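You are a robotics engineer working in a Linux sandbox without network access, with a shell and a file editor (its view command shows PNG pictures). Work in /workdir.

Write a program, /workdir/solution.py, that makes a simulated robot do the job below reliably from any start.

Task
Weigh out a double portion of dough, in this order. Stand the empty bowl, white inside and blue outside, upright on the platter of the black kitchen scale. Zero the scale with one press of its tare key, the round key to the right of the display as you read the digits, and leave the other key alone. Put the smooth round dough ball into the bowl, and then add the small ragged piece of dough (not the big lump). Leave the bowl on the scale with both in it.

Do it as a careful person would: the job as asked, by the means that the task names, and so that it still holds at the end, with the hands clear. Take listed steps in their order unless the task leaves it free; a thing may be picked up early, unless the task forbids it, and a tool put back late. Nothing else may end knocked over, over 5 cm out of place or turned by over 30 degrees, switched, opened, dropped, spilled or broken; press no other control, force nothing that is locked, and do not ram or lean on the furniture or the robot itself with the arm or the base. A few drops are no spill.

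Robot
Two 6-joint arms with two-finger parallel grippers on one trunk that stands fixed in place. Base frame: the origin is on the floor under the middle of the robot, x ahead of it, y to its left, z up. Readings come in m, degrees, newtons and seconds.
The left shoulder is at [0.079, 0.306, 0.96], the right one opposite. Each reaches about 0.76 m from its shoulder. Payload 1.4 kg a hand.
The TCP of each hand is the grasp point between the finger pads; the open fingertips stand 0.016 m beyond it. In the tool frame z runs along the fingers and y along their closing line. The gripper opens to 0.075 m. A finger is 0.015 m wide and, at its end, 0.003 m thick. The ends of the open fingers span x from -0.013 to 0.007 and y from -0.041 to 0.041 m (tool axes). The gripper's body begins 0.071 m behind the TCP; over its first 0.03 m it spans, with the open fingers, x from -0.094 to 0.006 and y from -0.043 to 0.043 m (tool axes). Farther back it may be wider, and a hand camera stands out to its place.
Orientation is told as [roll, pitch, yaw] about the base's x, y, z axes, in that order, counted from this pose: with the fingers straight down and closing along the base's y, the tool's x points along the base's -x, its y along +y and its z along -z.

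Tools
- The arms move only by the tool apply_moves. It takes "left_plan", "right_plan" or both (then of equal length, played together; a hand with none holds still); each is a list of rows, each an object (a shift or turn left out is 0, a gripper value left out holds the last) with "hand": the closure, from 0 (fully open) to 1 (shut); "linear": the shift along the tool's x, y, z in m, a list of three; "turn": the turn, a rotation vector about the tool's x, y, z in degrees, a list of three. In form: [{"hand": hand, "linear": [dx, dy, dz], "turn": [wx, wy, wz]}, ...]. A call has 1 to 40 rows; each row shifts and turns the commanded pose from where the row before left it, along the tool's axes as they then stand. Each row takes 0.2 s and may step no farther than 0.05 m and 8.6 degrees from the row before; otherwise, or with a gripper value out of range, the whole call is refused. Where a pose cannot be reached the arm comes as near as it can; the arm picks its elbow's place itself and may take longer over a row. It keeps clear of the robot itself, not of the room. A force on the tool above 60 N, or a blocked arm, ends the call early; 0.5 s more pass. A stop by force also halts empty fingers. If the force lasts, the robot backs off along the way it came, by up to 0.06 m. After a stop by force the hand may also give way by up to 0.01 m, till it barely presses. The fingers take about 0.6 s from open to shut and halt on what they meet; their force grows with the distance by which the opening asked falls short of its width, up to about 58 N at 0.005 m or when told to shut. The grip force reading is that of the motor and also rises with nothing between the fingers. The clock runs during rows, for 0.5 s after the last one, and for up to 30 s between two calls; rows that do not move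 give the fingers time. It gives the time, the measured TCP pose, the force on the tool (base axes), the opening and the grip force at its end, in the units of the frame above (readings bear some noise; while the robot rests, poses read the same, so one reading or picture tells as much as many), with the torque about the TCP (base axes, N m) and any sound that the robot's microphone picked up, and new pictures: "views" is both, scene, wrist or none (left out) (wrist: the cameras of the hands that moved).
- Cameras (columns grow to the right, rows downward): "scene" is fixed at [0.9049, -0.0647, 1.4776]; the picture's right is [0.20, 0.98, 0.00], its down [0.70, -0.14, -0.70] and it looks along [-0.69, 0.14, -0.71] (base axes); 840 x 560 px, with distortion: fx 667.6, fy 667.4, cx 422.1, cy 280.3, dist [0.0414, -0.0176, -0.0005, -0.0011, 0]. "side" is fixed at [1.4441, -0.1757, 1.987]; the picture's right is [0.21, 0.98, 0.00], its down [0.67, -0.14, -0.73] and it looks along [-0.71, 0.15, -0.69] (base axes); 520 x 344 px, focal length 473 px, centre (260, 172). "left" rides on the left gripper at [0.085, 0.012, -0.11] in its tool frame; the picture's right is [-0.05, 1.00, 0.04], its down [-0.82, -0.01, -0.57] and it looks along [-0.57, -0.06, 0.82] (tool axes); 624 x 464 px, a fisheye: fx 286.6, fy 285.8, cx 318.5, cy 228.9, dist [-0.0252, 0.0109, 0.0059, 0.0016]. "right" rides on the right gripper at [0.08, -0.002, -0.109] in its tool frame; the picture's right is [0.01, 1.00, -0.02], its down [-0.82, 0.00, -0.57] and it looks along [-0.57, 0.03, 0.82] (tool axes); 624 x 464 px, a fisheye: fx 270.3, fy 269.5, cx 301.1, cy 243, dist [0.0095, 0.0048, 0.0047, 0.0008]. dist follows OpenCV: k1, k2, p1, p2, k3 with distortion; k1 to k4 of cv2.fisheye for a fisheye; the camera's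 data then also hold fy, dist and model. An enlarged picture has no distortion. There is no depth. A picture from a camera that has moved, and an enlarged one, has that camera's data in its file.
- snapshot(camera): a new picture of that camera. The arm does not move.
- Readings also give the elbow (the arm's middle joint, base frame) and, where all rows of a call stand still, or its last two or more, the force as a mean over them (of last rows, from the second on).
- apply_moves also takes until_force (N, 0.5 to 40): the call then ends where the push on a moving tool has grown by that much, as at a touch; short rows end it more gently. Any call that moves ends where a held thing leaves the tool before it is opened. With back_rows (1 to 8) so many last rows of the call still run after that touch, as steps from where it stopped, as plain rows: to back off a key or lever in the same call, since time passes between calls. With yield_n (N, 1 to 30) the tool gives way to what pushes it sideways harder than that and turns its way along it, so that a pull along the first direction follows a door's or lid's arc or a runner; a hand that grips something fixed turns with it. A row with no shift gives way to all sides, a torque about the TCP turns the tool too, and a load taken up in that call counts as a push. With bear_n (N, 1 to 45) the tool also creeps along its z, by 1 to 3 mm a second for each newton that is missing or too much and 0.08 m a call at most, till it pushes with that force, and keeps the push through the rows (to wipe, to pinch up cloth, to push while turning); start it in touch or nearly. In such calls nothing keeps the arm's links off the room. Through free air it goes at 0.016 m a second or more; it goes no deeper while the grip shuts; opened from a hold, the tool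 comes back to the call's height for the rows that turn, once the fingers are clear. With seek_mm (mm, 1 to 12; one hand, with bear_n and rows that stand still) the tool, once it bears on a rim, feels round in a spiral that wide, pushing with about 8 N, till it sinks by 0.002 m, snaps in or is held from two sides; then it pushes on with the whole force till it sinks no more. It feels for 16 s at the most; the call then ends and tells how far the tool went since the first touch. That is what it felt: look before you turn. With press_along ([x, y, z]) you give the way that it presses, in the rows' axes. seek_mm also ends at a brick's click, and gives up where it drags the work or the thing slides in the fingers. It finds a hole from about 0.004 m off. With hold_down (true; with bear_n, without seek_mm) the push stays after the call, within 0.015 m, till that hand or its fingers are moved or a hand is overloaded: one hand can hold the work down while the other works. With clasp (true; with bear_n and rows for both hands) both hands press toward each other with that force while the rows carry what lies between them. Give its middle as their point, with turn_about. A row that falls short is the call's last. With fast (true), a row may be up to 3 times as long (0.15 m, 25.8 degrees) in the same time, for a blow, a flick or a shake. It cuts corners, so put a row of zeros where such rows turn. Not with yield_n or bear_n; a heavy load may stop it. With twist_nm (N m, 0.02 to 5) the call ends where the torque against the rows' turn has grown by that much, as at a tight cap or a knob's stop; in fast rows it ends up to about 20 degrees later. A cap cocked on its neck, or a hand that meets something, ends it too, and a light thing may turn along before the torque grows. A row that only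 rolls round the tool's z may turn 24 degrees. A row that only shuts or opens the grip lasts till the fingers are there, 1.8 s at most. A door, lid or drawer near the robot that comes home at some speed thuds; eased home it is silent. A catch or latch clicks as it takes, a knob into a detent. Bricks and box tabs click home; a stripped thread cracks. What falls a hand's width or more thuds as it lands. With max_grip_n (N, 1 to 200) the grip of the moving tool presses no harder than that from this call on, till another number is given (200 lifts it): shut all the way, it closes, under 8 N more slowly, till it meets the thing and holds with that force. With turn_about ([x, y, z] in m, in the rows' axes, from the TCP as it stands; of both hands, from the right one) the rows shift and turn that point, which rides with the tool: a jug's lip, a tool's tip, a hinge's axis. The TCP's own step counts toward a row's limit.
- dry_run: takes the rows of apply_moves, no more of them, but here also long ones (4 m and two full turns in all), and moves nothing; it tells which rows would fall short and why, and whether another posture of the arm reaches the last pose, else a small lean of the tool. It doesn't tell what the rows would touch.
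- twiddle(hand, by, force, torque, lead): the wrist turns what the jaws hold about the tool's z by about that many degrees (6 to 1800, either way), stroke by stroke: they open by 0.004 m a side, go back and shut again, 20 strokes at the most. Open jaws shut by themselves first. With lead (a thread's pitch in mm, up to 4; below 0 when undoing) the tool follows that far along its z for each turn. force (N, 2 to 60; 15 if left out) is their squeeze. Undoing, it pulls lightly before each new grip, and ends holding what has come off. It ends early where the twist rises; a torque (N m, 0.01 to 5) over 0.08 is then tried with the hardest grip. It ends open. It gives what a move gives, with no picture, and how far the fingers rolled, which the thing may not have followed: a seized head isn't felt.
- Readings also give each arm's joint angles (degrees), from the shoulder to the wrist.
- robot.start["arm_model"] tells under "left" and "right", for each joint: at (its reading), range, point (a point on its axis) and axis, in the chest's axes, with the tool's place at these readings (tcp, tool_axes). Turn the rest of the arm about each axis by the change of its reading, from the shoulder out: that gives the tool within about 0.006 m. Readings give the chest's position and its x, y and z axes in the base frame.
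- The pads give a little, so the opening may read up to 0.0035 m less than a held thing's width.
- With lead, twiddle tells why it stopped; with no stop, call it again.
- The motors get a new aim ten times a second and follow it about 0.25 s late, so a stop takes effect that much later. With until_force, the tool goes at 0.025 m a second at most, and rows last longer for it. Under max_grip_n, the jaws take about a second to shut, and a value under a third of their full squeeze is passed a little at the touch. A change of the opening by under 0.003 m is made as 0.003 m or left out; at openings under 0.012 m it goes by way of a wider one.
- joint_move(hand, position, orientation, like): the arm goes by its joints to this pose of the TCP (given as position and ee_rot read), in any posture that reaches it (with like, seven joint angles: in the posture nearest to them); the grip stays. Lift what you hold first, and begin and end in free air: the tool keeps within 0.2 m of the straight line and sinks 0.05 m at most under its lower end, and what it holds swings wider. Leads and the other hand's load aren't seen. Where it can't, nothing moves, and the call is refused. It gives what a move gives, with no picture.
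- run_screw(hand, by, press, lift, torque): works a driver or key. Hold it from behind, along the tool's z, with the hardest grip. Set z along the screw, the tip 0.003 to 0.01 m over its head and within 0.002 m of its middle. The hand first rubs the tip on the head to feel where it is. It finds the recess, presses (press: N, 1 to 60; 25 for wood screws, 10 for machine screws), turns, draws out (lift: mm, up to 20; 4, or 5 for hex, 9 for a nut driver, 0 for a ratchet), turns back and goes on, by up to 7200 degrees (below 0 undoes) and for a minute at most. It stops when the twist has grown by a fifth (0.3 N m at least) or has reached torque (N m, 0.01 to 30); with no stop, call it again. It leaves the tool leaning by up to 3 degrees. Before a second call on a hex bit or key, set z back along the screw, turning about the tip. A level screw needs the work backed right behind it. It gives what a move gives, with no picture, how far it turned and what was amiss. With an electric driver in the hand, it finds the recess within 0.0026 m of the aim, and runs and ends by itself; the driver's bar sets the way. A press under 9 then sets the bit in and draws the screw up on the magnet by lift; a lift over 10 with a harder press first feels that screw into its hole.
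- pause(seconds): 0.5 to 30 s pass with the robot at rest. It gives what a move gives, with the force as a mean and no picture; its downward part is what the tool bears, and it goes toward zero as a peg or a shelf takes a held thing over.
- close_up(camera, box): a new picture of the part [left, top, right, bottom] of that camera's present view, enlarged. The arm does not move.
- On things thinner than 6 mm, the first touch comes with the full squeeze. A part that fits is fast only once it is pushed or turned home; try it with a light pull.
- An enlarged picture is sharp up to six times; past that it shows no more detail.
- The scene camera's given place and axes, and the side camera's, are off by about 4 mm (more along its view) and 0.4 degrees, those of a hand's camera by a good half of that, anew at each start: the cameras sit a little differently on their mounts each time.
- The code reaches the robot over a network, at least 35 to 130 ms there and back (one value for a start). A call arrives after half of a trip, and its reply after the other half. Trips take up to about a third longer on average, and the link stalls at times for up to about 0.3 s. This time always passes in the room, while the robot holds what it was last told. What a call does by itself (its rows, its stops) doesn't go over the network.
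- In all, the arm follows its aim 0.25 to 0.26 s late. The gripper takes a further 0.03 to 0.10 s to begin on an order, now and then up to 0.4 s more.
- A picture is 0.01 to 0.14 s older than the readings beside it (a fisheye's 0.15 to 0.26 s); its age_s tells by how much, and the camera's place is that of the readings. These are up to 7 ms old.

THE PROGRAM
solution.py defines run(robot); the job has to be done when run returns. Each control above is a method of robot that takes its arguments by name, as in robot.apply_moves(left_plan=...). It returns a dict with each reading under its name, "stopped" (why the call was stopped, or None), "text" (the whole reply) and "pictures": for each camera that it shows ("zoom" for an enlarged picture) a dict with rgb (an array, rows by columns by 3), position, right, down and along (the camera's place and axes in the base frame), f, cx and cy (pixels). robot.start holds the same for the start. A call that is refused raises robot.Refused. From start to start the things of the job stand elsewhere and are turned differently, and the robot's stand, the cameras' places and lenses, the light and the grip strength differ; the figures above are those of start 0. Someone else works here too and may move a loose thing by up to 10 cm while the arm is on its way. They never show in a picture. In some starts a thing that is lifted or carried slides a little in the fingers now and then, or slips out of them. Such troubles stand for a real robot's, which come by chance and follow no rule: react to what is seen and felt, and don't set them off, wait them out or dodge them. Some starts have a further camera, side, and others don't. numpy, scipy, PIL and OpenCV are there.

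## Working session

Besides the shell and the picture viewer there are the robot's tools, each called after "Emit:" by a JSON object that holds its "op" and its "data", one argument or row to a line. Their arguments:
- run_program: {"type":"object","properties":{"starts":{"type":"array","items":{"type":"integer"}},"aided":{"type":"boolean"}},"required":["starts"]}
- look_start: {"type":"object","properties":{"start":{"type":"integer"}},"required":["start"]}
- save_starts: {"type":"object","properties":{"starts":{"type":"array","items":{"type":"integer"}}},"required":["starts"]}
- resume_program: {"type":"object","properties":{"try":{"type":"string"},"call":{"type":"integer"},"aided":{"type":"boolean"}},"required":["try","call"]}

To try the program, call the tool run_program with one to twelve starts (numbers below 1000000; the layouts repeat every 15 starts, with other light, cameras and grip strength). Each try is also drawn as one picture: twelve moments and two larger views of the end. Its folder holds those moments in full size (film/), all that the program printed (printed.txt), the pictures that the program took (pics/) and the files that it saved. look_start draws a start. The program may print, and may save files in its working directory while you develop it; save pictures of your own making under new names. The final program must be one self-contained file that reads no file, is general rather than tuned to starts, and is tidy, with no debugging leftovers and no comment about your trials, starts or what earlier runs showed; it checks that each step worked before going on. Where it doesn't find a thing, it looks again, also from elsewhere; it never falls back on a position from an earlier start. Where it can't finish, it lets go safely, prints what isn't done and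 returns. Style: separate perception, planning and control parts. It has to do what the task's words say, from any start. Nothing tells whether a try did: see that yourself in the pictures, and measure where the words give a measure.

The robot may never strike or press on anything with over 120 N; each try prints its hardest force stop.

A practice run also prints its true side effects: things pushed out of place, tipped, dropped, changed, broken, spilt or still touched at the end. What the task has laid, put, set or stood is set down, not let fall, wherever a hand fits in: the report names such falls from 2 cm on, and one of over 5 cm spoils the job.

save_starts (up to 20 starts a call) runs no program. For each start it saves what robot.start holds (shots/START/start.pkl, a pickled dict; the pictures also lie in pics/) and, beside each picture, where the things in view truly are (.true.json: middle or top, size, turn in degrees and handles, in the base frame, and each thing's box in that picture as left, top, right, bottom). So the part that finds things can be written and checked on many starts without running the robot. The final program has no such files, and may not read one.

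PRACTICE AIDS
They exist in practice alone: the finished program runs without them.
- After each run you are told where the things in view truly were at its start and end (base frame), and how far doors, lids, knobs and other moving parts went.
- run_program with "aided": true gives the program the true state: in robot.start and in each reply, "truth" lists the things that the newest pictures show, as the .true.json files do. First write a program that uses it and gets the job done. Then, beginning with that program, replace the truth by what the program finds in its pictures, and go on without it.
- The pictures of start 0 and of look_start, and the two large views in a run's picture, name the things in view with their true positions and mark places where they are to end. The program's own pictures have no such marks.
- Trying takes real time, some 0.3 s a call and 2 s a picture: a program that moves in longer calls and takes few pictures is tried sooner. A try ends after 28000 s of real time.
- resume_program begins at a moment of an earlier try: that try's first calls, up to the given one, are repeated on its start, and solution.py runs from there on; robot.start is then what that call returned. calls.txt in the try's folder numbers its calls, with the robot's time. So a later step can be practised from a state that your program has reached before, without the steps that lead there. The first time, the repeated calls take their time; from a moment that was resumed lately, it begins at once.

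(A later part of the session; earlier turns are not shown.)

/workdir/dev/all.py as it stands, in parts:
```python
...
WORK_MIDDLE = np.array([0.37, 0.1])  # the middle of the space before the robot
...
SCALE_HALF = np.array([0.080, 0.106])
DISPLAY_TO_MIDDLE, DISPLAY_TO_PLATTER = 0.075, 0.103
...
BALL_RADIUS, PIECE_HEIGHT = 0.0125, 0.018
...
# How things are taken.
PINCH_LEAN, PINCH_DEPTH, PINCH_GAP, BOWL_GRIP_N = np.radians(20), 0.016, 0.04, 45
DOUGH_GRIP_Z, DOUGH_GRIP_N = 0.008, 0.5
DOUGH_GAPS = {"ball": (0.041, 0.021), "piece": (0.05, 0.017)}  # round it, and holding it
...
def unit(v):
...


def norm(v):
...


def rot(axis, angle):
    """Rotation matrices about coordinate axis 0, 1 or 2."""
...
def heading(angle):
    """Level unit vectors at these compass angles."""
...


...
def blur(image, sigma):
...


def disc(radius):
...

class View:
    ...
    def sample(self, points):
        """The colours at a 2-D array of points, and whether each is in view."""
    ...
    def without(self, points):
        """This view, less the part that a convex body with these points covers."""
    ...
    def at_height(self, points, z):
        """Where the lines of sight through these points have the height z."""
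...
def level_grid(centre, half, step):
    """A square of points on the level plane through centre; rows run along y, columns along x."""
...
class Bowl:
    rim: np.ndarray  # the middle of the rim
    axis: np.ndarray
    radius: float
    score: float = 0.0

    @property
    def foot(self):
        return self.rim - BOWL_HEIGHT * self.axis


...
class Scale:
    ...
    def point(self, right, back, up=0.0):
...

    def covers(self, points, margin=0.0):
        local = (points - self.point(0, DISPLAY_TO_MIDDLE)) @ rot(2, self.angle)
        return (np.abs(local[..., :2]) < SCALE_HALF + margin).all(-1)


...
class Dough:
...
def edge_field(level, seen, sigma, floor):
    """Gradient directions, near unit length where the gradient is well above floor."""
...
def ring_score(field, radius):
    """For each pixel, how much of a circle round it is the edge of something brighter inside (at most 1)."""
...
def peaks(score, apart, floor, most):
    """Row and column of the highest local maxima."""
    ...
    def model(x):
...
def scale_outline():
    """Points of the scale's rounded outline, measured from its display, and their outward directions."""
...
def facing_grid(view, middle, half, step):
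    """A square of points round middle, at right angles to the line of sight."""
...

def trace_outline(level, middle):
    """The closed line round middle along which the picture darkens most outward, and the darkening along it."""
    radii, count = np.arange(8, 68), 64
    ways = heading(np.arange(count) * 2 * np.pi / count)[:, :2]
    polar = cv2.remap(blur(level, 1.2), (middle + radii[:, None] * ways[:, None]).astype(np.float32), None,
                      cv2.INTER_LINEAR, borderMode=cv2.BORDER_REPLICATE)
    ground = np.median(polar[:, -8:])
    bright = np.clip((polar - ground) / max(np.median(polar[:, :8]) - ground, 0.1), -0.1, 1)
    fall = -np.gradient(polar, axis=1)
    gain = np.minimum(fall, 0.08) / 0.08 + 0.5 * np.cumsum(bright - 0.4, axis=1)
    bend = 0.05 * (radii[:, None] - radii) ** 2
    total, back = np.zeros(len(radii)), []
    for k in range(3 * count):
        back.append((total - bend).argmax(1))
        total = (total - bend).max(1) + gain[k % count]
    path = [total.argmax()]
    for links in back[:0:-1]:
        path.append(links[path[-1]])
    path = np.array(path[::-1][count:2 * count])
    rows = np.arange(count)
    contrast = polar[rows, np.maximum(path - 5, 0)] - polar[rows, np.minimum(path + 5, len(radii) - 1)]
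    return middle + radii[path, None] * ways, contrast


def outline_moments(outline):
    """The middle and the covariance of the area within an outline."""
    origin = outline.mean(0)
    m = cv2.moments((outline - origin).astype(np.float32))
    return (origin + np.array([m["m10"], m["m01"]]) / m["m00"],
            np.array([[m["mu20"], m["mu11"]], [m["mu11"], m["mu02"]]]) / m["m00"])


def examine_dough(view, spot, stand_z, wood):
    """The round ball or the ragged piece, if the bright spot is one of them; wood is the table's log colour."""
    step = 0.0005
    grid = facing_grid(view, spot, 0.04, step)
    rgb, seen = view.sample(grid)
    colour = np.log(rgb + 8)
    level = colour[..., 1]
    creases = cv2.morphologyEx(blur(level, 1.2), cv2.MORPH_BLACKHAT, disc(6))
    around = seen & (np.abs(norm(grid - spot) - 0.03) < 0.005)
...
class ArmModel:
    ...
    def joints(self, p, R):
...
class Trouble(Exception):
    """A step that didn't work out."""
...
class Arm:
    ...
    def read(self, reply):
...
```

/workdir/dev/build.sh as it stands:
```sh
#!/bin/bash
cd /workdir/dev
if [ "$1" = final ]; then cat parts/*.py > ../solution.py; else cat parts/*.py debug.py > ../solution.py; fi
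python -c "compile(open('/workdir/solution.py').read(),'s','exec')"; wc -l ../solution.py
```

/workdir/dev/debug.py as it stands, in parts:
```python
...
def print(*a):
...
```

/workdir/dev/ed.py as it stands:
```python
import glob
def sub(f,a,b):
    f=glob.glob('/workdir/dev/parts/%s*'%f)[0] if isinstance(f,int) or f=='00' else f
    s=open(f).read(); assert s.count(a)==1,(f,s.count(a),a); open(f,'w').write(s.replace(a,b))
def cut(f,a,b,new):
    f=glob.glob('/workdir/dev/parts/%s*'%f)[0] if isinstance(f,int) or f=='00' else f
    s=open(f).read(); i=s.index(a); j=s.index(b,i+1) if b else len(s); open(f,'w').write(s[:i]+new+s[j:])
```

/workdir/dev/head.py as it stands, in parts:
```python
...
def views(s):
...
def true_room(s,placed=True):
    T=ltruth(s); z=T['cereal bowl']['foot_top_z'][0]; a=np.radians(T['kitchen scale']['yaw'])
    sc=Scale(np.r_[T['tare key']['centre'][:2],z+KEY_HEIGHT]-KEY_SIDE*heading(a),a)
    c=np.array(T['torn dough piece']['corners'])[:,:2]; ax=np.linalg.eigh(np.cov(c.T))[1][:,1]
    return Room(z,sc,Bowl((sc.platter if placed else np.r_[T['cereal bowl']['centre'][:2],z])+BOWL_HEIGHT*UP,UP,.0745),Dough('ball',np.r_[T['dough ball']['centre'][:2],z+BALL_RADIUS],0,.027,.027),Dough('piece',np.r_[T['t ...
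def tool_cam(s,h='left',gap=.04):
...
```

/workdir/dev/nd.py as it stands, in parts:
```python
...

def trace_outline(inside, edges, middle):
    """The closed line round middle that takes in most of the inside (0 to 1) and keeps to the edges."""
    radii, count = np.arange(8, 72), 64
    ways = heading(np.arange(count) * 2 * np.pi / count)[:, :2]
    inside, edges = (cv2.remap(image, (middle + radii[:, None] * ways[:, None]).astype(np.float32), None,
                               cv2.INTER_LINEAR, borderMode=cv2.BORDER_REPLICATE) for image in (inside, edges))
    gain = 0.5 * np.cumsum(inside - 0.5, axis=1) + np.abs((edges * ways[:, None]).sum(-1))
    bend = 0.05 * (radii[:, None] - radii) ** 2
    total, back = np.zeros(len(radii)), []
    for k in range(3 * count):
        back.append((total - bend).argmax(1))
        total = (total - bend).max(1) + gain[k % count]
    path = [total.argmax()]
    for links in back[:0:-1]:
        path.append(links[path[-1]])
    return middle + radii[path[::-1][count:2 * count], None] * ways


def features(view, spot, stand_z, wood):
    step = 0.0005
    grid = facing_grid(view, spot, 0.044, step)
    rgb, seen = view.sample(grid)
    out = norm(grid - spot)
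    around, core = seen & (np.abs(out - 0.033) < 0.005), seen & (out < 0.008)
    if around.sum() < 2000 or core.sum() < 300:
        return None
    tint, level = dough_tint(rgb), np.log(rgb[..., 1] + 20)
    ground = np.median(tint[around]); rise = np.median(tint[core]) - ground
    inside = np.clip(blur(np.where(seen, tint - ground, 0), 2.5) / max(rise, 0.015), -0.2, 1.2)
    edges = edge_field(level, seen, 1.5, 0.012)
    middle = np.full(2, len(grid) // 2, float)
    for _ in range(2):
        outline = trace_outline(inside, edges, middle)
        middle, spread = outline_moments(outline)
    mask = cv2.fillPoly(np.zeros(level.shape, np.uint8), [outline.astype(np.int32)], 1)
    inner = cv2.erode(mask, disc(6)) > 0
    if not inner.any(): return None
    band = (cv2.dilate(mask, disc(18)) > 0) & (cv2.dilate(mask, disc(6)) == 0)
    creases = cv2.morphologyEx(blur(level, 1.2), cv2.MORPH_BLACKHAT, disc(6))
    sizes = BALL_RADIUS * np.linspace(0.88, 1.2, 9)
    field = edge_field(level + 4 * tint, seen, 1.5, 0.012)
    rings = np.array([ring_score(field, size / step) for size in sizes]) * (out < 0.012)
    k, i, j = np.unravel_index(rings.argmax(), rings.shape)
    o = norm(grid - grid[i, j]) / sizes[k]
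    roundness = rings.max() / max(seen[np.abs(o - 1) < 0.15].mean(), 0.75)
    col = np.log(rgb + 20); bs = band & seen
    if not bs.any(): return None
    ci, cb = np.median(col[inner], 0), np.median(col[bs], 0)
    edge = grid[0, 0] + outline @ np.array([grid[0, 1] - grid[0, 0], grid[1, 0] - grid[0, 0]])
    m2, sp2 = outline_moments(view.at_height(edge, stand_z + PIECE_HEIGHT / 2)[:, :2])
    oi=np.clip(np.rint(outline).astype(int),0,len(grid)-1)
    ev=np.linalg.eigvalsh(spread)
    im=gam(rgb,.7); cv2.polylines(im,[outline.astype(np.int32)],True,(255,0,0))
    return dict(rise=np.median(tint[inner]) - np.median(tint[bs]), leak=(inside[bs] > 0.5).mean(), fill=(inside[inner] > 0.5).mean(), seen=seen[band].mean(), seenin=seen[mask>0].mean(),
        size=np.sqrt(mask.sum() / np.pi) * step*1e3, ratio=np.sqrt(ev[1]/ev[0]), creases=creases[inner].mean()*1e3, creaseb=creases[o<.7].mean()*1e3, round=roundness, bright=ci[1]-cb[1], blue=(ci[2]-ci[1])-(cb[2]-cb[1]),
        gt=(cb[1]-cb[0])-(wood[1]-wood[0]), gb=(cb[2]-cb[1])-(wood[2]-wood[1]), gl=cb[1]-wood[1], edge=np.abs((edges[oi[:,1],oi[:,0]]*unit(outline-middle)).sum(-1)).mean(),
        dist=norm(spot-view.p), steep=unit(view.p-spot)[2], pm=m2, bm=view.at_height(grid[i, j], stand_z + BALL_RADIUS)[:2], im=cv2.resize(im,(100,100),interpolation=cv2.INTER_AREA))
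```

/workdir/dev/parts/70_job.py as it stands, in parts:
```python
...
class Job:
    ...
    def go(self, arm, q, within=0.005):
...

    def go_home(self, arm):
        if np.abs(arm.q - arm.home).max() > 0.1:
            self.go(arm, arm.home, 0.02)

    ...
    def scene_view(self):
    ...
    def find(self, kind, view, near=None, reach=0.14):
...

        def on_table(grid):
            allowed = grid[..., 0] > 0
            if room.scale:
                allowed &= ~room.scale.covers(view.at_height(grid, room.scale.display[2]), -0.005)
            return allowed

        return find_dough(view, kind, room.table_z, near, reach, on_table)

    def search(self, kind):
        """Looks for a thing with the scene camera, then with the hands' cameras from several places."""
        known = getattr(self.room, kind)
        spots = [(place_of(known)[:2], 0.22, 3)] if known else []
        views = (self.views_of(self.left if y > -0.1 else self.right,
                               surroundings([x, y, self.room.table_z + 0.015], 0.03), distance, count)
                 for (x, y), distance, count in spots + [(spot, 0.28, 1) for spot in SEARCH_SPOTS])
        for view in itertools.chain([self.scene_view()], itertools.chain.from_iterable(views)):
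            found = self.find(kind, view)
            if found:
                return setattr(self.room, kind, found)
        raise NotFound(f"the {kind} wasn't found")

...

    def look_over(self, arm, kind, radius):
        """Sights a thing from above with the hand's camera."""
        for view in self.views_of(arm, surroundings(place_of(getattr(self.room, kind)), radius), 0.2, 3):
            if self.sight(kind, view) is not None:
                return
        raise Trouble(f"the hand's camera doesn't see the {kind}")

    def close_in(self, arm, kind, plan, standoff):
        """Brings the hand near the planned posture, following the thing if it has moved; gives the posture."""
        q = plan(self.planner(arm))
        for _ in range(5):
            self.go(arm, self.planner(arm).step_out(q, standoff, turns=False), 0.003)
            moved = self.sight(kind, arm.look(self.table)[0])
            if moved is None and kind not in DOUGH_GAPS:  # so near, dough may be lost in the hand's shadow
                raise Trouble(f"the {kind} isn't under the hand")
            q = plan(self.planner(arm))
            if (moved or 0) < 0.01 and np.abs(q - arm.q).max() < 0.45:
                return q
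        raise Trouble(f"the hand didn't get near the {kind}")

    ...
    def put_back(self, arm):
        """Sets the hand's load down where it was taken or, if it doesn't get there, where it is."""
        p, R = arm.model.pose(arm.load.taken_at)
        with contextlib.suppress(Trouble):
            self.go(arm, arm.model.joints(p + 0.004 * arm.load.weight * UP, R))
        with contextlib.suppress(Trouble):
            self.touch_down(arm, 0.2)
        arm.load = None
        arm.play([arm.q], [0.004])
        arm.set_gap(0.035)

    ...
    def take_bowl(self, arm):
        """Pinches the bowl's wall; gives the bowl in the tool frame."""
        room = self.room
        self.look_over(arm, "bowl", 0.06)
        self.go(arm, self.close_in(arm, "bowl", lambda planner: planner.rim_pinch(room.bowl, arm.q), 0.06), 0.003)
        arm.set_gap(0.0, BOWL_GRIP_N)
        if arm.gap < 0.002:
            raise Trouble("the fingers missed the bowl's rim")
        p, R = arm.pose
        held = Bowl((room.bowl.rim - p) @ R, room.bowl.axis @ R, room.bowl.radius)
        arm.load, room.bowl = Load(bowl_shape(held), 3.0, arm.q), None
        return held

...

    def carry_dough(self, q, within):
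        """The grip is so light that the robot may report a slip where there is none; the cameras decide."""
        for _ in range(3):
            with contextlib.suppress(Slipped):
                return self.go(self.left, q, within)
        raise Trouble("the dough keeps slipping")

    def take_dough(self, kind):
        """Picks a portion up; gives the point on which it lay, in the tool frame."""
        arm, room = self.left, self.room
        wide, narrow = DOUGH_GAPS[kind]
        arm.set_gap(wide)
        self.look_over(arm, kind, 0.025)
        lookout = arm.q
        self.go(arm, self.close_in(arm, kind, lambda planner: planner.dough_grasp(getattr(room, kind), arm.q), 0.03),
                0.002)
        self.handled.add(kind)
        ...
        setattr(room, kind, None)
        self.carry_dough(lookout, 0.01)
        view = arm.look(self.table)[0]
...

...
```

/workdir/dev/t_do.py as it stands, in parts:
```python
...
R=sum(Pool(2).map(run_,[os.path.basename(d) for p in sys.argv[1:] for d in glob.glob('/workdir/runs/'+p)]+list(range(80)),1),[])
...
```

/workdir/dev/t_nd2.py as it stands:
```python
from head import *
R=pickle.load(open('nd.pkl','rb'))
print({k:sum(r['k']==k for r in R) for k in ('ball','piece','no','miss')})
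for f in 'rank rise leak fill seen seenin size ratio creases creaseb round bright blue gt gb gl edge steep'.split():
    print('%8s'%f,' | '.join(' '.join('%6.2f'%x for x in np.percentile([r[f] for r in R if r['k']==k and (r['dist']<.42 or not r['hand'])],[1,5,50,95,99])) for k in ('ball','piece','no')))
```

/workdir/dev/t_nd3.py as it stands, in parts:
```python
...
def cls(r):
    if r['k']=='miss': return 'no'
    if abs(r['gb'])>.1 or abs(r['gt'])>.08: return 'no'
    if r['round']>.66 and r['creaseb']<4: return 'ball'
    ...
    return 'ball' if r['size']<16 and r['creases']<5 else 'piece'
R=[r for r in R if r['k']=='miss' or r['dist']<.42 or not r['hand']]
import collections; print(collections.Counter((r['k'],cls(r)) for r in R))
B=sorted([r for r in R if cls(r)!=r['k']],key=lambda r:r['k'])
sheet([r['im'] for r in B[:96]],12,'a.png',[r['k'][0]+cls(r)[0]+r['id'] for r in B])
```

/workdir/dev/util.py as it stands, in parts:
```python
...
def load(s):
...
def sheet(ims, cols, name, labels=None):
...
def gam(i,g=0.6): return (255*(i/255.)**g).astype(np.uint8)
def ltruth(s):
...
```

View /workdir/view/a.png

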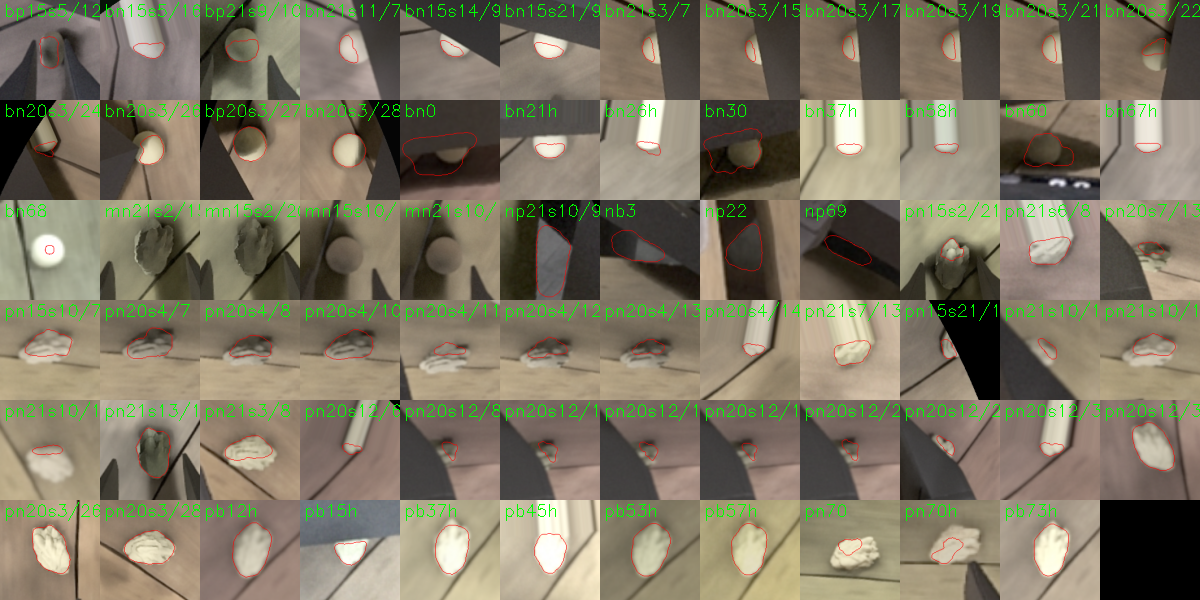

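```bash
cd /workdir/dev && python - <<'E'
from ed import *
sub('nd.py',"    ground = np.median(tint[around]); rise","    tint = tint + 0.1 * np.clip(level - np.percentile(level[around], 80), -0.05, 0.3)\n    ground = np.median(tint[around]); rise")
sub('nd.py',"edge_field(level + 4 * tint,","edge_field(level + 3 * tint,")
sub('nd.py',"    col = np.log(rgb + 20); bs","""    w, ws = view.sample(level_grid(spot, 0.18, 0.006)); w=w[ws]; wood = np.log(np.median(w[w[:, 1] >= 0.6 * np.percentile(w[:, 1], 80)], 0) + 20)
    col = np.log(rgb + 20); bs""")
sub('nd.py',"gl=cb[1]-wood[1],","gl=cb[1]-wood[1], il=ci[1]-np.log(np.percentile(view.rgb[::8,::8,1],80)+20), bl=cb[1]-np.log(np.percentile(view.rgb[::8,::8,1],80)+20),")
cut('t_nd3.py',"    if abs(r['gb'])","R=[r for","""    if abs(r['gb'])>.1 or abs(r['gt'])>.08 or r['steep']<.45: return 'no'
    if r['round']>.66 and r['creaseb']<4: return 'ball'
    if not(10.5<r['size']<22.5 and r['edge']-r['leak']>.5 and r['rise']>.015 and r['seenin']>.9 and r['ratio']<3.3 and r['bright']>-.45 and r['bl']>-.85 and r['blue']<.16): return 'no'
    return 'piece'
""")
sub('t_nd3.py',"if cls(r)!=r['k']]","if cls(r)!=r['k'] and not (cls(r)=='no' and r['k']!='miss' and (r['steep']<.45 or r['seen']<.7))]")
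E
python t_nd.py; python t_nd3.py; sed -i 's/gl edge steep/gl il bl edge steep/' t_nd2.py; python t_nd2.py | grep -E " il| bl |rise|size"
```

```text
Counter({('no', 'no'): 1647, ('piece', 'piece'): 293, ('ball', 'ball'): 234, ('piece', 'no'): 32, ('ball', 'no'): 21, ('piece', 'ball'): 6, ('miss', 'no'): 4, ('no', 'piece'): 4, ('ball', 'piece'): 3})
    rise   0.02   0.05   0.11   0.16   0.18 |   0.03   0.05   0.11   0.17   0.18 |   0.01   0.01   0.03   0.14   0.21
    size   7.01   9.08  13.88  15.10  17.13 |   6.96  11.11  17.54  18.95  19.37 |   6.09   8.05  14.66  30.21  31.33
      il  -0.99  -0.12   0.26   0.50   0.55 |  -0.89  -0.38   0.19   0.44   0.55 |  -1.74  -1.26   0.00   0.36   0.56
      bl  -1.42  -0.80  -0.32  -0.12  -0.06 |  -0.74  -0.58  -0.30  -0.12  -0.02 |  -1.73  -1.54  -0.10   0.21   0.43
```

View /workdir/view/a.png

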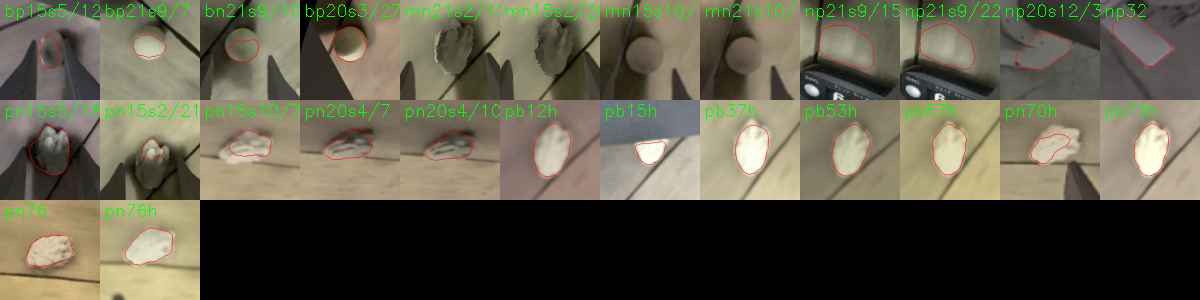

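```bash
cd /workdir/dev && cat >> t_nd3.py <<'E'
F='rise leak seen size ratio creases round bright blue gl il bl edge'.split(); print(F)
for r in B:
    if (r['k']=='no' or cls(r)=='ball' or r['id'].startswith('76')) and r['k']!='miss': print(r['id'],r['k'],' '.join('%.2f'%r[f] for f in F))
for k in ('ball','piece'):
  for nm,t in (('scene',lambda r:not r['hand']),('far',lambda r:r['hand'] and not r['near'] and r['dist']<.3 and r['steep']>.7),('near',lambda r:r['near'])):
    G=[r for r in R if r['k']==k==cls(r) and t(r)]
    print(k,nm,len(G),'err',np.percentile([norm(r['err']) for r in G],[50,90,100]).round(1),*[(f,np.percentile([r[f] for r in G],[0,5,50,95,100]).round(2).tolist()) for f in ('edge','size','ratio','round','creases')])
E
python t_nd3.py
```

```text
Counter({('no', 'no'): 1647, ('piece', 'piece'): 293, ('ball', 'ball'): 234, ('piece', 'no'): 32, ('ball', 'no'): 21, ('piece', 'ball'): 6, ('miss', 'no'): 4, ('no', 'piece'): 4, ('ball', 'piece'): 3})
['rise', 'leak', 'seen', 'size', 'ratio', 'creases', 'round', 'bright', 'blue', 'gl', 'il', 'bl', 'edge']
21s9/15 no 0.03 0.10 0.80 21.25 1.62 3.21 0.60 0.44 -0.01 -0.57 -0.23 -0.66 0.63
21s9/22 no 0.03 0.10 0.77 21.34 1.54 2.85 0.61 0.44 -0.01 -0.57 -0.22 -0.67 0.64
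20s12/37 no 0.03 0.08 1.00 18.29 1.69 9.44 0.54 0.34 0.01 -0.51 -0.36 -0.70 0.66
32 no 0.05 0.05 0.87 20.88 1.90 1.58 0.56 0.40 0.02 -0.08 -0.43 -0.82 0.62
12h piece 0.17 0.00 1.00 19.53 1.50 5.88 0.74 0.70 -0.06 -0.30 0.39 -0.31 0.77
15h piece 0.11 0.00 0.63 11.33 1.37 3.63 0.69 0.63 -0.00 -0.32 0.35 -0.28 0.69
37h piece 0.10 0.00 1.00 17.90 1.52 7.77 0.71 0.56 0.12 -0.24 0.27 -0.29 0.74
53h piece 0.10 0.00 1.00 18.99 1.49 6.55 0.73 0.68 0.00 -0.24 0.45 -0.23 0.77
57h piece 0.08 0.00 1.00 18.14 1.50 6.50 0.71 0.49 0.07 -0.29 0.23 -0.26 0.73
73h piece 0.12 0.00 1.00 18.48 1.58 13.42 0.70 0.72 -0.04 -0.26 0.44 -0.28 0.79
76 piece 0.08 0.00 1.00 16.85 1.67 46.01 0.62 0.40 0.16 -0.04 0.26 -0.14 0.76
76h piece 0.08 0.00 1.00 17.92 1.57 8.38 0.62 0.33 0.18 -0.07 0.24 -0.10 0.69
ball scene 76 err [ 3.3  5.3 11.5] ('edge', [0.53, 0.73, 0.85, 0.9, 0.92]) ('size', [10.74, 12.32, 13.97, 14.86, 18.75]) ('ratio', [1.01, 1.02, 1.1, 1.33, 1.42]) ('round', [0.7, 0.8, 0.89, 0.93, 0.94]) ('creases', [0.0, 0.01, 0.15, 1.24, 12.22])
ball far 53 err [2.6 5.2 7.4] ('edge', [0.55, 0.64, 0.85, 0.91, 0.93]) ('size', [9.63, 11.74, 14.19, 14.96, 15.71]) ('ratio', [1.0, 1.01, 1.09, 1.47, 1.62]) ('round', [0.69, 0.77, 0.9, 0.94, 0.95]) ('creases', [0.02, 0.03, 0.24, 0.93, 1.22])
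ball near 7 err [3.8 4.6 4.9] ('edge', [0.61, 0.66, 0.8, 0.9, 0.91]) ('size', [10.9, 11.42, 13.75, 14.52, 14.7]) ('ratio', [1.0, 1.02, 1.1, 1.82, 1.98]) ('round', [0.66, 0.66, 0.87, 0.94, 0.94]) ('creases', [0.02, 0.02, 0.34, 2.05, 2.62])
piece scene 76 err [ 3.3  6.5 10. ] ('edge', [0.62, 0.68, 0.77, 0.83, 0.83]) ('size', [13.06, 14.74, 16.78, 17.77, 18.23]) ('ratio', [1.13, 1.17, 1.52, 1.72, 2.01]) ('round', [0.56, 0.6, 0.67, 0.8, 0.83]) ('creases', [9.78, 13.1, 25.61, 46.88, 53.66])
piece far 62 err [ 3.4  6.2 15.8] ('edge', [0.53, 0.6, 0.76, 0.82, 0.83]) ('size', [10.89, 13.93, 18.19, 18.93, 19.17]) ('ratio', [1.06, 1.2, 1.53, 1.65, 1.77]) ('round', [0.49, 0.54, 0.66, 0.72, 0.74]) ('creases', [9.27, 11.5, 28.98, 49.28, 60.2])
piece near 24 err [3.9 6.1 9. ] ('edge', [0.64, 0.69, 0.77, 0.83, 0.84]) ('size', [13.77, 17.15, 17.89, 19.61, 19.83]) ('ratio', [1.22, 1.25, 1.42, 1.52, 1.54]) ('round', [0.36, 0.4, 0.56, 0.72, 0.76]) ('creases', [23.0, 32.09, 38.29, 72.35, 80.64])
```

```bash
cd /workdir/dev && cat > e3.py <<'E'
from ed import *
cut(30,'def trace_outline','def outline_moments','''def trace_outline(inside, edges, middle):
    """The closed line round middle that takes in the inside (0 to 1) and keeps to edges; and how well it does."""
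    radii, count = np.arange(8, 72), 64
    ways = heading(np.arange(count) * 2 * np.pi / count)[:, :2]
    inside, edges = (cv2.remap(image, (middle + radii[:, None] * ways[:, None]).astype(np.float32), None,
                               cv2.INTER_LINEAR, borderMode=cv2.BORDER_REPLICATE) for image in (inside, edges))
    edges = np.abs((edges * ways[:, None]).sum(-1))
    gain = 0.5 * np.cumsum(inside - 0.5, axis=1) + edges
    bend = 0.05 * (radii[:, None] - radii) ** 2
    total, back = np.zeros(len(radii)), []
    for k in range(3 * count):
        back.append((total - bend).argmax(1))
        total = (total - bend).max(1) + gain[k % count]
    path = [total.argmax()]
    for links in back[:0:-1]:
        path.append(links[path[-1]])
    path = path[::-1][count:2 * count]
    return middle + radii[path, None] * ways, edges[np.arange(count), path].mean()


''')
cut(30,'def examine_dough',None,'''def brightness_and_tint(rgb):
    """The tint, green against red, is higher for dough than for wood both in light and in shade."""
    colour = np.log(rgb + 20)
    return colour[..., 1], colour[..., 1] - colour[..., 0]


def dough_spots(view, table_z, near, reach):
    """Places where something of a portion's size stands out from all round it."""
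    step = 0.003
    grid = level_grid([*near[:2], table_z + 0.011], reach + 0.04, step)
    rgb, seen = view.sample(grid)
    ring = (np.abs(norm(level_grid([0, 0, 0], 0.04, step)) - 0.033) < 0.005).astype(np.float32)
    count = cv2.filter2D(seen.astype(np.float32), -1, ring)
    score = 0.0
    for level, floor in zip(brightness_and_tint(rgb), (0.08, 0.01)):
        level = blur(level * seen, 1.6) / (blur(seen, 1.6) + 1e-4)
        mean, square = (cv2.filter2D(level ** k * seen, -1, ring) / (count + 0.01) for k in (1, 2))
        score = score + np.maximum(level - mean, 0) / np.sqrt(np.abs(square - mean ** 2) + floor ** 2)
    score *= seen & (count > 0.3 * ring.sum()) & (norm((grid - near)[..., :2]) < reach) & (grid[..., 0] > 0)
    score *= (unit(view.p - grid)[..., 2] > 0.4) & (norm(view.p - grid) < 0.45 if view.fisheye else True)
    return [grid[at] for at in peaks(blur(score, 1.5), 7, 0.6, 6)]


def is_wood(view, spot, ground):
    """Whether a colour is that of the table round this spot, and not as dark as the floor or the robot."""
    rgb, seen = view.sample(level_grid(spot, 0.18, 0.006))
    rgb = rgb[seen]
    wood = np.median(rgb[rgb[:, 1] >= 0.6 * np.percentile(rgb[:, 1], 80)], 0)
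    return np.abs(np.diff(np.log((ground + 20) / (wood + 20)))).max() < 0.1


def examine_dough(view, spot, table_z):
    """The smooth ball or the ragged piece, if one of them lies at this spot."""
    step = 0.0005
    grid = facing_grid(view, spot, 0.044, step)
    rgb, seen = view.sample(grid)
    out = norm(grid - spot)
    around, core = seen & (np.abs(out - 0.033) < 0.005), seen & (out < 0.008)
    if around.sum() < 2000 or core.sum() < 300 or not is_wood(view, spot, np.median(rgb[around], 0)):
        return None
    level, tint = brightness_and_tint(rgb)
    tint += 0.1 * np.clip(level - np.percentile(level[around], 80), -0.05, 0.3)
    tint -= np.median(tint[around])
    creases = cv2.morphologyEx(blur(level, 1.2), cv2.MORPH_BLACKHAT, disc(6))

    inside = np.clip(blur(tint * seen, 2.5) / max(np.median(tint[core]), 0.015), -0.2, 1.2)
    edges = edge_field(level, seen, 1.5, 0.012)
    middle = np.full(2, len(grid) // 2, float)
    for _ in range(2):
        outline, sharpness = trace_outline(inside, edges, middle)
        middle = outline_moments(outline)[0]
    mask = cv2.fillPoly(np.zeros(level.shape, np.uint8), [outline.astype(np.int32)], 1)
    size = np.sqrt(mask.sum() / np.pi) * step

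    radii = BALL_RADIUS * np.linspace(0.88, 1.2, 9)
    field = edge_field(level + 3 * tint, seen, 1.5, 0.012)
    rings = np.array([ring_score(field, radius / step) for radius in radii]) * (out < 0.012)
    k, i, j = np.unravel_index(rings.argmax(), rings.shape)
    out = norm(grid - grid[i, j]) / radii[k]
    roundness = rings.max() / max(seen[np.abs(out - 1) < 0.15].mean(), 0.75)
    if roundness > (0.68 if size < 0.0165 else 0.8) and creases[out < 0.7].mean() < 0.004:
        return Dough("ball", view.at_height(grid[i, j], table_z + BALL_RADIUS), 0.0, 2 * radii[k], 2 * radii[k],
                     1 + roundness)

    inner, beside = cv2.erode(mask, disc(6)) > 0, cv2.dilate(mask, disc(18)) > cv2.dilate(mask, disc(6))
    score = sharpness - (inside[beside] > 0.5).mean()
    if not (0.0105 < size < 0.022 and score > 0.59 and seen[beside].mean() > 0.65 and tint[inner].mean() > 0.02
            and np.median(level[beside]) > np.log(np.percentile(view.rgb[::8, ::8, 1], 80) + 20) - 0.85):
        return None
    ragged = creases[inner].mean() > 0.005 and size > 0.0135
    if not ragged and size > 0.016:
        return None
    edge = grid[0, 0] + outline @ np.array([grid[0, 1] - grid[0, 0], grid[1, 0] - grid[0, 0]])
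    height = table_z + (PIECE_HEIGHT / 2 if ragged else BALL_RADIUS)
    middle, spread = outline_moments(view.at_height(edge, height)[:, :2])
    smear = (spot - view.p)[:2] / (spot - view.p)[2] * PIECE_HEIGHT / 4
    variances, axes = np.linalg.eigh(spread - np.outer(smear, smear))
    width, length = np.clip(4 * np.sqrt(np.abs(variances)), 0.02, 0.055)
    return Dough("piece" if ragged else "ball", np.r_[middle, height], np.arctan2(*axes[::-1, 1]), length, width, score)


def find_portions(view, table_z, near, reach):
    """The portions of dough within reach of near, the plainest first. A truly round ball scores over 1."""
    spots = [np.r_[near[:2], table_z + 0.011], *dough_spots(view, table_z, near, reach)]
    return sorted(filter(None, (examine_dough(view, spot, table_z) for spot in spots)), key=lambda d: -d.score)


''')
sub(30,'''    """Whether a colour is that of the table round this spot, and not as dark as the floor or the robot."""''','''    """Whether a colour has the hue of the table round this spot."""''')
sub(30,'''    def covers(self, points, margin=0.0):
        local = (points - self.point(0, DISPLAY_TO_MIDDLE)) @ rot(2, self.angle)
        return (np.abs(local[..., :2]) < SCALE_HALF + margin).all(-1)
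''','''    @property
    def shape(self):
        return np.array([self.point(*corner, up) for corner in scale_outline()[0] for up in (0.0, -0.015)])
''')
cut(70,'''
        def on_table(grid)''','    def search(','''        if room.scale:
            view = view.without(room.scale.shape)
        other = room.piece if kind == "ball" else room.ball
        for dough in find_portions(view, room.table_z, near, reach):
            as_made = dough.kind == kind and (kind == "piece" or dough.score > 1)
            dented = kind in self.handled and (kind == "piece" or dough.length < 0.04)
            if (as_made or dented) and not (other and norm(dough.middle - other.middle) < 0.02):
                return dough
        return None

''')
sub(70,'''    def look_over(self, arm, kind, radius):
        """Sights a thing from above with the hand's camera."""
''','''    def look_over(self, arm, kind):
        """Sights a thing from above with the hand's camera."""
        radius = 0.03 if kind in DOUGH_GAPS else 0.06
''')
sub(70,'self.look_over(arm, "bowl", 0.06)','self.look_over(arm, "bowl")')
sub(70,'self.look_over(arm, kind, 0.025)','self.look_over(arm, kind)')
sub(70,'''            if moved is None and kind not in DOUGH_GAPS:  # so near, dough may be lost in the hand's shadow
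                raise Trouble(f"the {kind} isn't under the hand")
''','''            if moved is None and kind in DOUGH_GAPS:  # so near, the beam or the hand's shadow may hide dough
                elsewhere = self.find(kind, self.scene_view(), getattr(self.room, kind).middle)
                moved = norm(elsewhere.middle - getattr(self.room, kind).middle) if elsewhere else 0.0
                moved *= moved > 0.02
            if moved is None:
                raise Trouble(f"the {kind} isn't under the hand")
            if moved > 0.02:
                self.look_over(arm, kind)
''')
sub(70,'if (moved or 0) < 0.01','if moved < 0.01')
cut(70,'    def carry_dough(','    def take_dough','')
sub(70,'''    def go_home(self''','''    def carry(self, arm, q, within=0.005):
        """Goes on in spite of reported slips: the cameras tell later what has become of the load."""
        for _ in range(4):
            with contextlib.suppress(Slipped):
                return self.go(arm, q, within)
        raise Trouble("the load keeps slipping")

    def go_home(self''')
s=open('parts/70_job.py').read().replace('self.carry_dough(','self.carry(arm, '); open('parts/70_job.py','w').write(s)
sub(70,'self.go(arm, arm.model.joints(p + 0.004 * arm.load.weight','self.carry(arm, arm.model.joints(p + 0.004 * arm.load.weight')
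sub('00','0.016, 0.04, 45','0.016, 0.04, 60')
E
python e3.py && ./build.sh && time python t_do.py '020*' '021*'
```

```text
1761 ../solution.py
ball scene vis 78 missed 4 off 1 false 0
ball far vis 111 missed 4 off 0 false 0
ball near vis 7 missed 2 off 0 false 0
piece scene vis 80 missed 4 off 3 false 0
piece far vis 166 missed 3 off 3 false 0
piece near vis 16 missed 1 off 0 false 0
real	2m27.562s
user	4m45.732s
sys	0m5.117s
```

View /workdir/view/a.png

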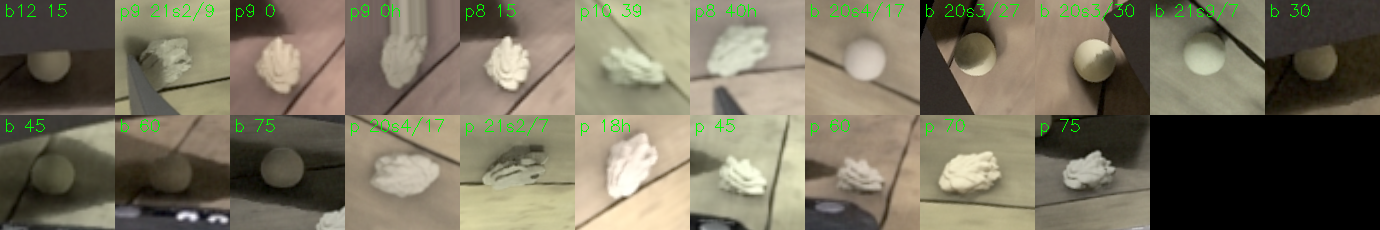

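```bash
cd /workdir/dev && cat > t_x.py <<'E'
from head import *
for L in range(15):
    print(L,[ (ltruth(s)['dough ball']['centre'][:2], ltruth(s)['cereal bowl']['foot_top_z'][0]) for s in range(L,80,15)] if L in (0,14,3,12) else [ltruth(s)['dough ball']['centre'][0] for s in range(L,80,15)])
import inspect
src=open('parts/30_things.py').read(); src=src[src.index('def examine_dough'):src.index('def find_portions')]
src=src.replace("    if around.sum() < 2000","    print('  ',around.sum(),core.sum(),is_wood(view, spot, np.median(rgb[around], 0)),end=' ')\n    if around.sum() < 2000").replace("    if not (0.0105","    print('size %.4f score %.2f sharp %.2f seen %.2f tint %.3f round %.2f cr %.4f'%(size,score,sharpness,seen[beside].mean(),tint[inner].mean(),roundness,creases[out < 0.7].mean()))\n    if not (0.0105")
exec(src)
for s in (45,60,70,75):
    z,a,v=views(s); r=true_room(s,False); a=a.without(r.scale.shape)
    for k in (r.ball,r.piece):
        sp=dough_spots(a,z,np.r_[WORK_MIDDLE,z],.62); d=[norm(x-k.middle) for x in sp]; print(s,k.kind,min(d).round(3)); print(bool(examine_dough(a,sp[np.argmin(d)] if min(d)<.03 else k.middle,z)))
E
python t_x.py
```

```text
0 [([0.09, 0.335], 0.72), ([0.09, 0.335], 0.72), ([0.09, 0.335], 0.72), ([0.09, 0.335], 0.72), ([0.09, 0.335], 0.72), ([0.09, 0.335], 0.72)]
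1 [0.279, 0.279, 0.279, 0.279, 0.279, 0.279]
2 [0.169, 0.169, 0.169, 0.169, 0.169, 0.169]
3 [([0.142, 0.404], 0.729), ([0.142, 0.404], 0.729), ([0.142, 0.404], 0.729), ([0.142, 0.404], 0.729), ([0.142, 0.404], 0.729), ([0.142, 0.404], 0.729)]
4 [0.221, 0.221, 0.221, 0.221, 0.221, 0.221]
5 [0.176, 0.176, 0.176, 0.176, 0.176]
6 [0.156, 0.156, 0.156, 0.156, 0.156]
7 [0.172, 0.172, 0.172, 0.172, 0.172]
8 [0.205, 0.205, 0.205, 0.205, 0.205]
9 [0.279, 0.279, 0.279, 0.279, 0.279]
10 [0.264, 0.264, 0.264, 0.264, 0.264]
11 [0.149, 0.149, 0.149, 0.149, 0.149]
12 [([0.147, 0.316], 0.726), ([0.147, 0.316], 0.726), ([0.147, 0.316], 0.726), ([0.147, 0.316], 0.726), ([0.147, 0.316], 0.726)]
13 [0.182, 0.182, 0.182, 0.182, 0.182]
14 [([0.136, 0.281], 0.713), ([0.136, 0.281], 0.713), ([0.136, 0.281], 0.713), ([0.136, 0.281], 0.713), ([0.136, 0.281], 0.713)]
45 ball 0.259
   6864 793 True True
45 piece 0.233
   6686 793 True size 0.0128 score 0.70 sharp 0.70 seen 1.00 tint 0.046 round 0.62 cr 0.0283
True
60 ball 0.619
   5643 795 True size 0.0174 score 0.44 sharp 0.52 seen 0.66 tint 0.035 round 0.60 cr 0.0024
False
60 piece 0.601
   5955 797 True size 0.0134 score 0.69 sharp 0.69 seen 0.80 tint 0.089 round 0.54 cr 0.0238
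True
70 ball 0.014
   8282 795 True True
70 piece 0.011
   8278 795 True size 0.0131 score 0.64 sharp 0.68 seen 1.00 tint 0.041 round 0.67 cr 0.0203
True
75 ball 0.225
   8278 797 True True
75 piece 0.13
   8284 797 True size 0.0136 score 0.79 sharp 0.79 seen 1.00 tint 0.070 round 0.68 cr 0.0431
True
```

```bash
cd /workdir/dev && cat > t_x2.py <<'E'
from head import *
src=open('parts/30_things.py').read(); src=src[src.index('def dough_spots'):src.index('def is_wood')]
exec(src.replace("    return [grid[at]","    return grid,rgb,seen,blur(score,1.5)\n    return [grid[at]"))
ims=[]
for s in (45,60,70,75):
    z,a,v=views(s); r=true_room(s,False); a=a.without(r.scale.shape)
    g,rgb,seen,sc=dough_spots(a,z,r.piece.middle,.16); print(s,a.p,unit(a.p-r.piece.middle),[sc[norm(g-k.middle)<.015].max() for k in (r.ball,r.piece)])
    t=brightness_and_tint(blur(rgb,1))[1]
    ims.append(cv2.resize(np.vstack([gam(rgb*(.5+.5*seen[...,None]),.7),np.dstack([np.clip(100+(t-np.median(t))*1000,0,255).astype(np.uint8)]*3)]),None,fx=2,fy=2))
sheet(ims,4,'a.png')
E
python t_x2.py
```

```text
45 [ 0.9502 -0.4396  1.1439] [ 0.6425 -0.6857  0.3421] [np.float32(0.0), np.float32(0.0)]
60 [ 0.9867 -0.419   1.0192] [ 0.6876 -0.6837  0.2447] [np.float32(0.0), np.float32(0.0)]
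70 [0.9397 0.0762 1.3025] [ 0.7033 -0.0961  0.7043] [np.float32(8.569489), np.float32(4.937951)]
75 [1.0185 0.5054 1.0788] [0.9174 0.1227 0.3786] [np.float32(0.0), np.float32(0.0)]
```

View /workdir/view/a.png

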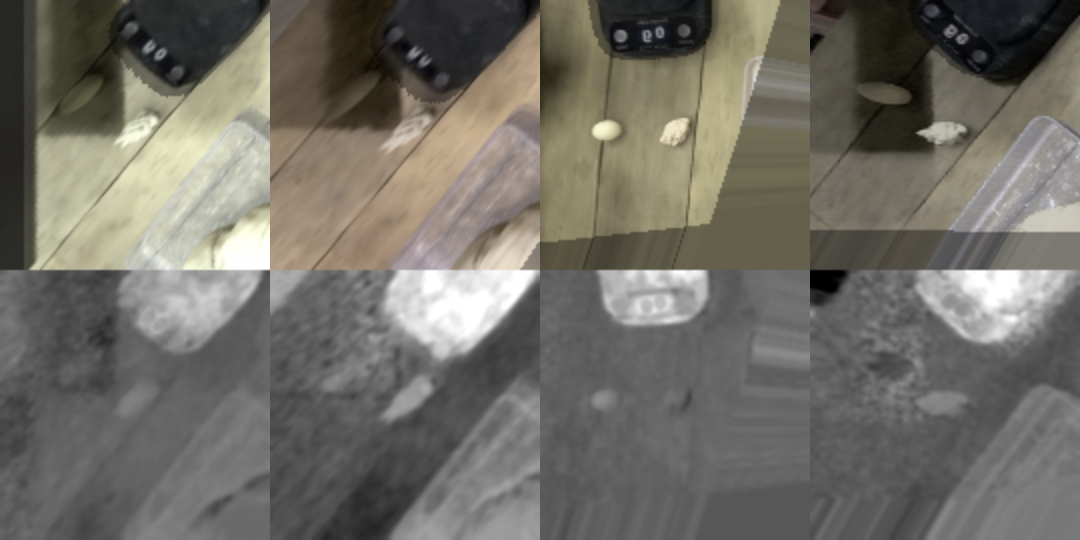

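```bash
cd /workdir/dev && cat > e4.py <<'E'
from ed import *
cut(30,'def brightness_and_tint','def is_wood','''def dough_cues(rgb):
    """Brightness and tint (green against red), each in units of how much the table's wood varies.

    Dough is brighter than wood in the same light; its tint is mostly higher even in shade."""
    colour = np.log(rgb + 20)
    return np.stack([colour[..., 1] / 0.08, (colour[..., 1] - colour[..., 0]) / 0.01], -1)


def dough_spots(view, table_z, near, reach):
    """Places where something of a portion's size stands out from all round it."""
    grid = level_grid([*near[:2], table_z + 0.011], reach, 0.005)
    view = copy.copy(view)
    view.rgb = blur(view.rgb, 1.8)
    rgb, seen = view.sample(grid)
    along = unit(grid - view.p)
    right = unit(np.cross(view.R[:, 1], along))
    down = np.cross(along, right)
    ring, counts = map(np.array, zip(*(view.sample(grid + 0.03 * (np.cos(a) * right + np.sin(a) * down))
                                       for a in np.radians(range(0, 360, 30)))))
    rises = (dough_cues(rgb) - dough_cues(ring)) * counts[..., None]
    mean, square = ((rises ** k).sum(0) / (counts.sum(0)[..., None] + 0.01) for k in (1, 2))
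    score = (np.maximum(mean, 0) / np.sqrt(np.abs(square - mean ** 2) + 1)).sum(-1)
    score *= seen & (counts.sum(0) > 3) & (norm((grid - near)[..., :2]) < reach) & (grid[..., 0] > 0)
    if view.fisheye:
        score *= (along[..., 2] < -0.4) & (norm(grid - view.p) < 0.45)
    return [grid[at] for at in peaks(blur(score, 1.0), 5, 0.6, 7)]


''')
cut(30,'    level, tint = brightness_and_tint(rgb)','    edges = edge_field(level, seen, 1.5, 0.012)','''    level = np.log(rgb[..., 1] + 20)
    creases = cv2.morphologyEx(blur(level, 1.2), cv2.MORPH_BLACKHAT, disc(6))
    cues = dough_cues(rgb)
    cues = blur((cues - np.median(cues[around], 0)) * seen[..., None], 2.5)
    rise = np.maximum(np.median(cues[core], 0), 0.1)
    weights = rise ** 2 / (cues[around].var(0) + cues[core].var(0) + 1)
    inside = np.clip(cues / rise, -0.2, 1.2) @ (weights / weights.sum())
''')
sub(30,'''    field = edge_field(level + 3 * tint, seen, 1.5, 0.012)
''','''    field = edge_field(level + 0.03 * cues[..., 1], seen, 1.5, 0.012)
''')
sub(30,'and tint[inner].mean() > 0.02','and weights.sum() > 4')
E
python e4.py && ./build.sh && time python t_do.py '020*' '021*'
```

```text
1767 ../solution.py
ball scene vis 78 missed 4 off 1 false 0
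ball far vis 111 missed 4 off 1 false 0
ball near vis 7 missed 2 off 0 false 0
piece scene vis 80 missed 2 off 5 false 0
piece far vis 166 missed 2 off 4 false 0
piece near vis 16 missed 1 off 0 false 0
real	3m23.198s
user	6m34.243s
sys	0m6.642s
```

View /workdir/view/a.png

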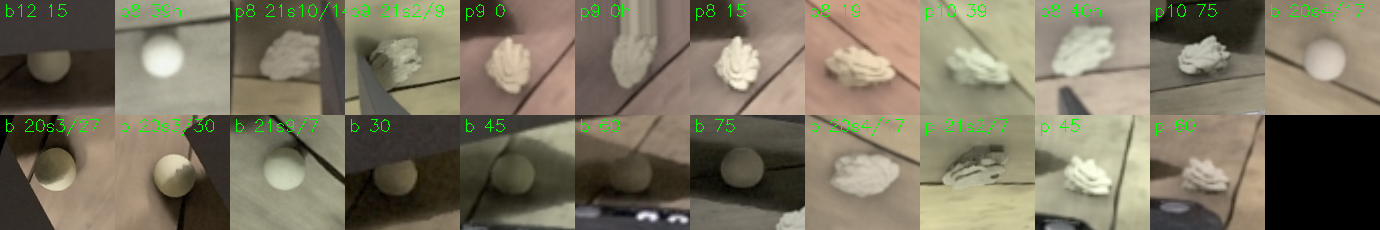

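```bash
cd /workdir/dev && python - <<'E'
from ed import *
cut(70,'        other = room.piece if kind','    def search(','''        known, other = (room.ball, room.piece) if kind == "ball" else (room.piece, room.ball)
        for dough in find_portions(view, room.table_z, near, reach):
            at_known, at_other = (portion and norm(dough.middle - portion.middle) < 0.018 for portion in (known, other))
            as_made = dough.kind == kind and (kind == "piece" or dough.score > 1)
            dented = kind in self.handled and (kind == "piece" or dough.length < 0.04)
            if (at_known or as_made or dented) and not at_other:
                return dough
        return None

''')
E
./build.sh final
```

```text
1689 ../solution.py
```

Emit:
{"op": "run_program", "data": {
  "starts": [83]
}}

```text
start 83: the program ran to its end; ended at 191 s after 157 calls; force stops 0; side effects: none; picture: runs/022_start83/film.png
truly, at the start (base frame, m): cereal bowl middle [0.548, -0.136, 0.756], turned 110.0 degrees; scale platter top [0.399, 0.109, 0.75], turned -146.0 degrees; tare key middle [0.303, 0.168, 0.743], slid to -0.0 (shut 0.0, open 0.002); dough ball middle [0.205, 0.264, 0.735]; torn dough piece middle [0.285, 0.323, 0.73]; power key middle [0.381, 0.221, 0.743], slid to -0.0 (shut 0.0, open 0.002); kitchen scale middle [0.383, 0.134, 0.736], turned -146.0 degrees; dough lump middle [0.465, 0.538, 0.748]; dough tray middle [0.491, 0.519, 0.73], turned 129.0 degrees
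truly, at the end (base frame, m): cereal bowl middle [0.404, 0.11, 0.784], turned -160.0 degrees; scale platter top [0.399, 0.109, 0.75], turned -146.0 degrees; tare key middle [0.303, 0.168, 0.743], slid to -0.0 (shut 0.0, open 0.002); dough ball middle [0.412, 0.109, 0.771]; torn dough piece middle [0.386, 0.092, 0.769]; power key middle [0.381, 0.221, 0.743], slid to -0.0 (shut 0.0, open 0.002); kitchen scale middle [0.383, 0.134, 0.736], turned -146.0 degrees; dough lump middle [0.465, 0.538, 0.748]; dough tray middle [0.491, 0.519, 0.73], turned 129.0 degrees
truly, parts that move: tare key slides from 0 (shut) to 2 (open) mm: -0 at the start, -0 to 1.5 on the way, -0 at the end; power key slides from 0 (shut) to 2 (open) mm: -0 at the start, -0 to -0 on the way, -0 at the end
Done: the bowl stands on the zeroed scale with both portions of dough in it.
```

```bash
cd /workdir/dev && cp ../solution.py good1.py && ./build.sh
```

```text
1768 ../solution.py
```

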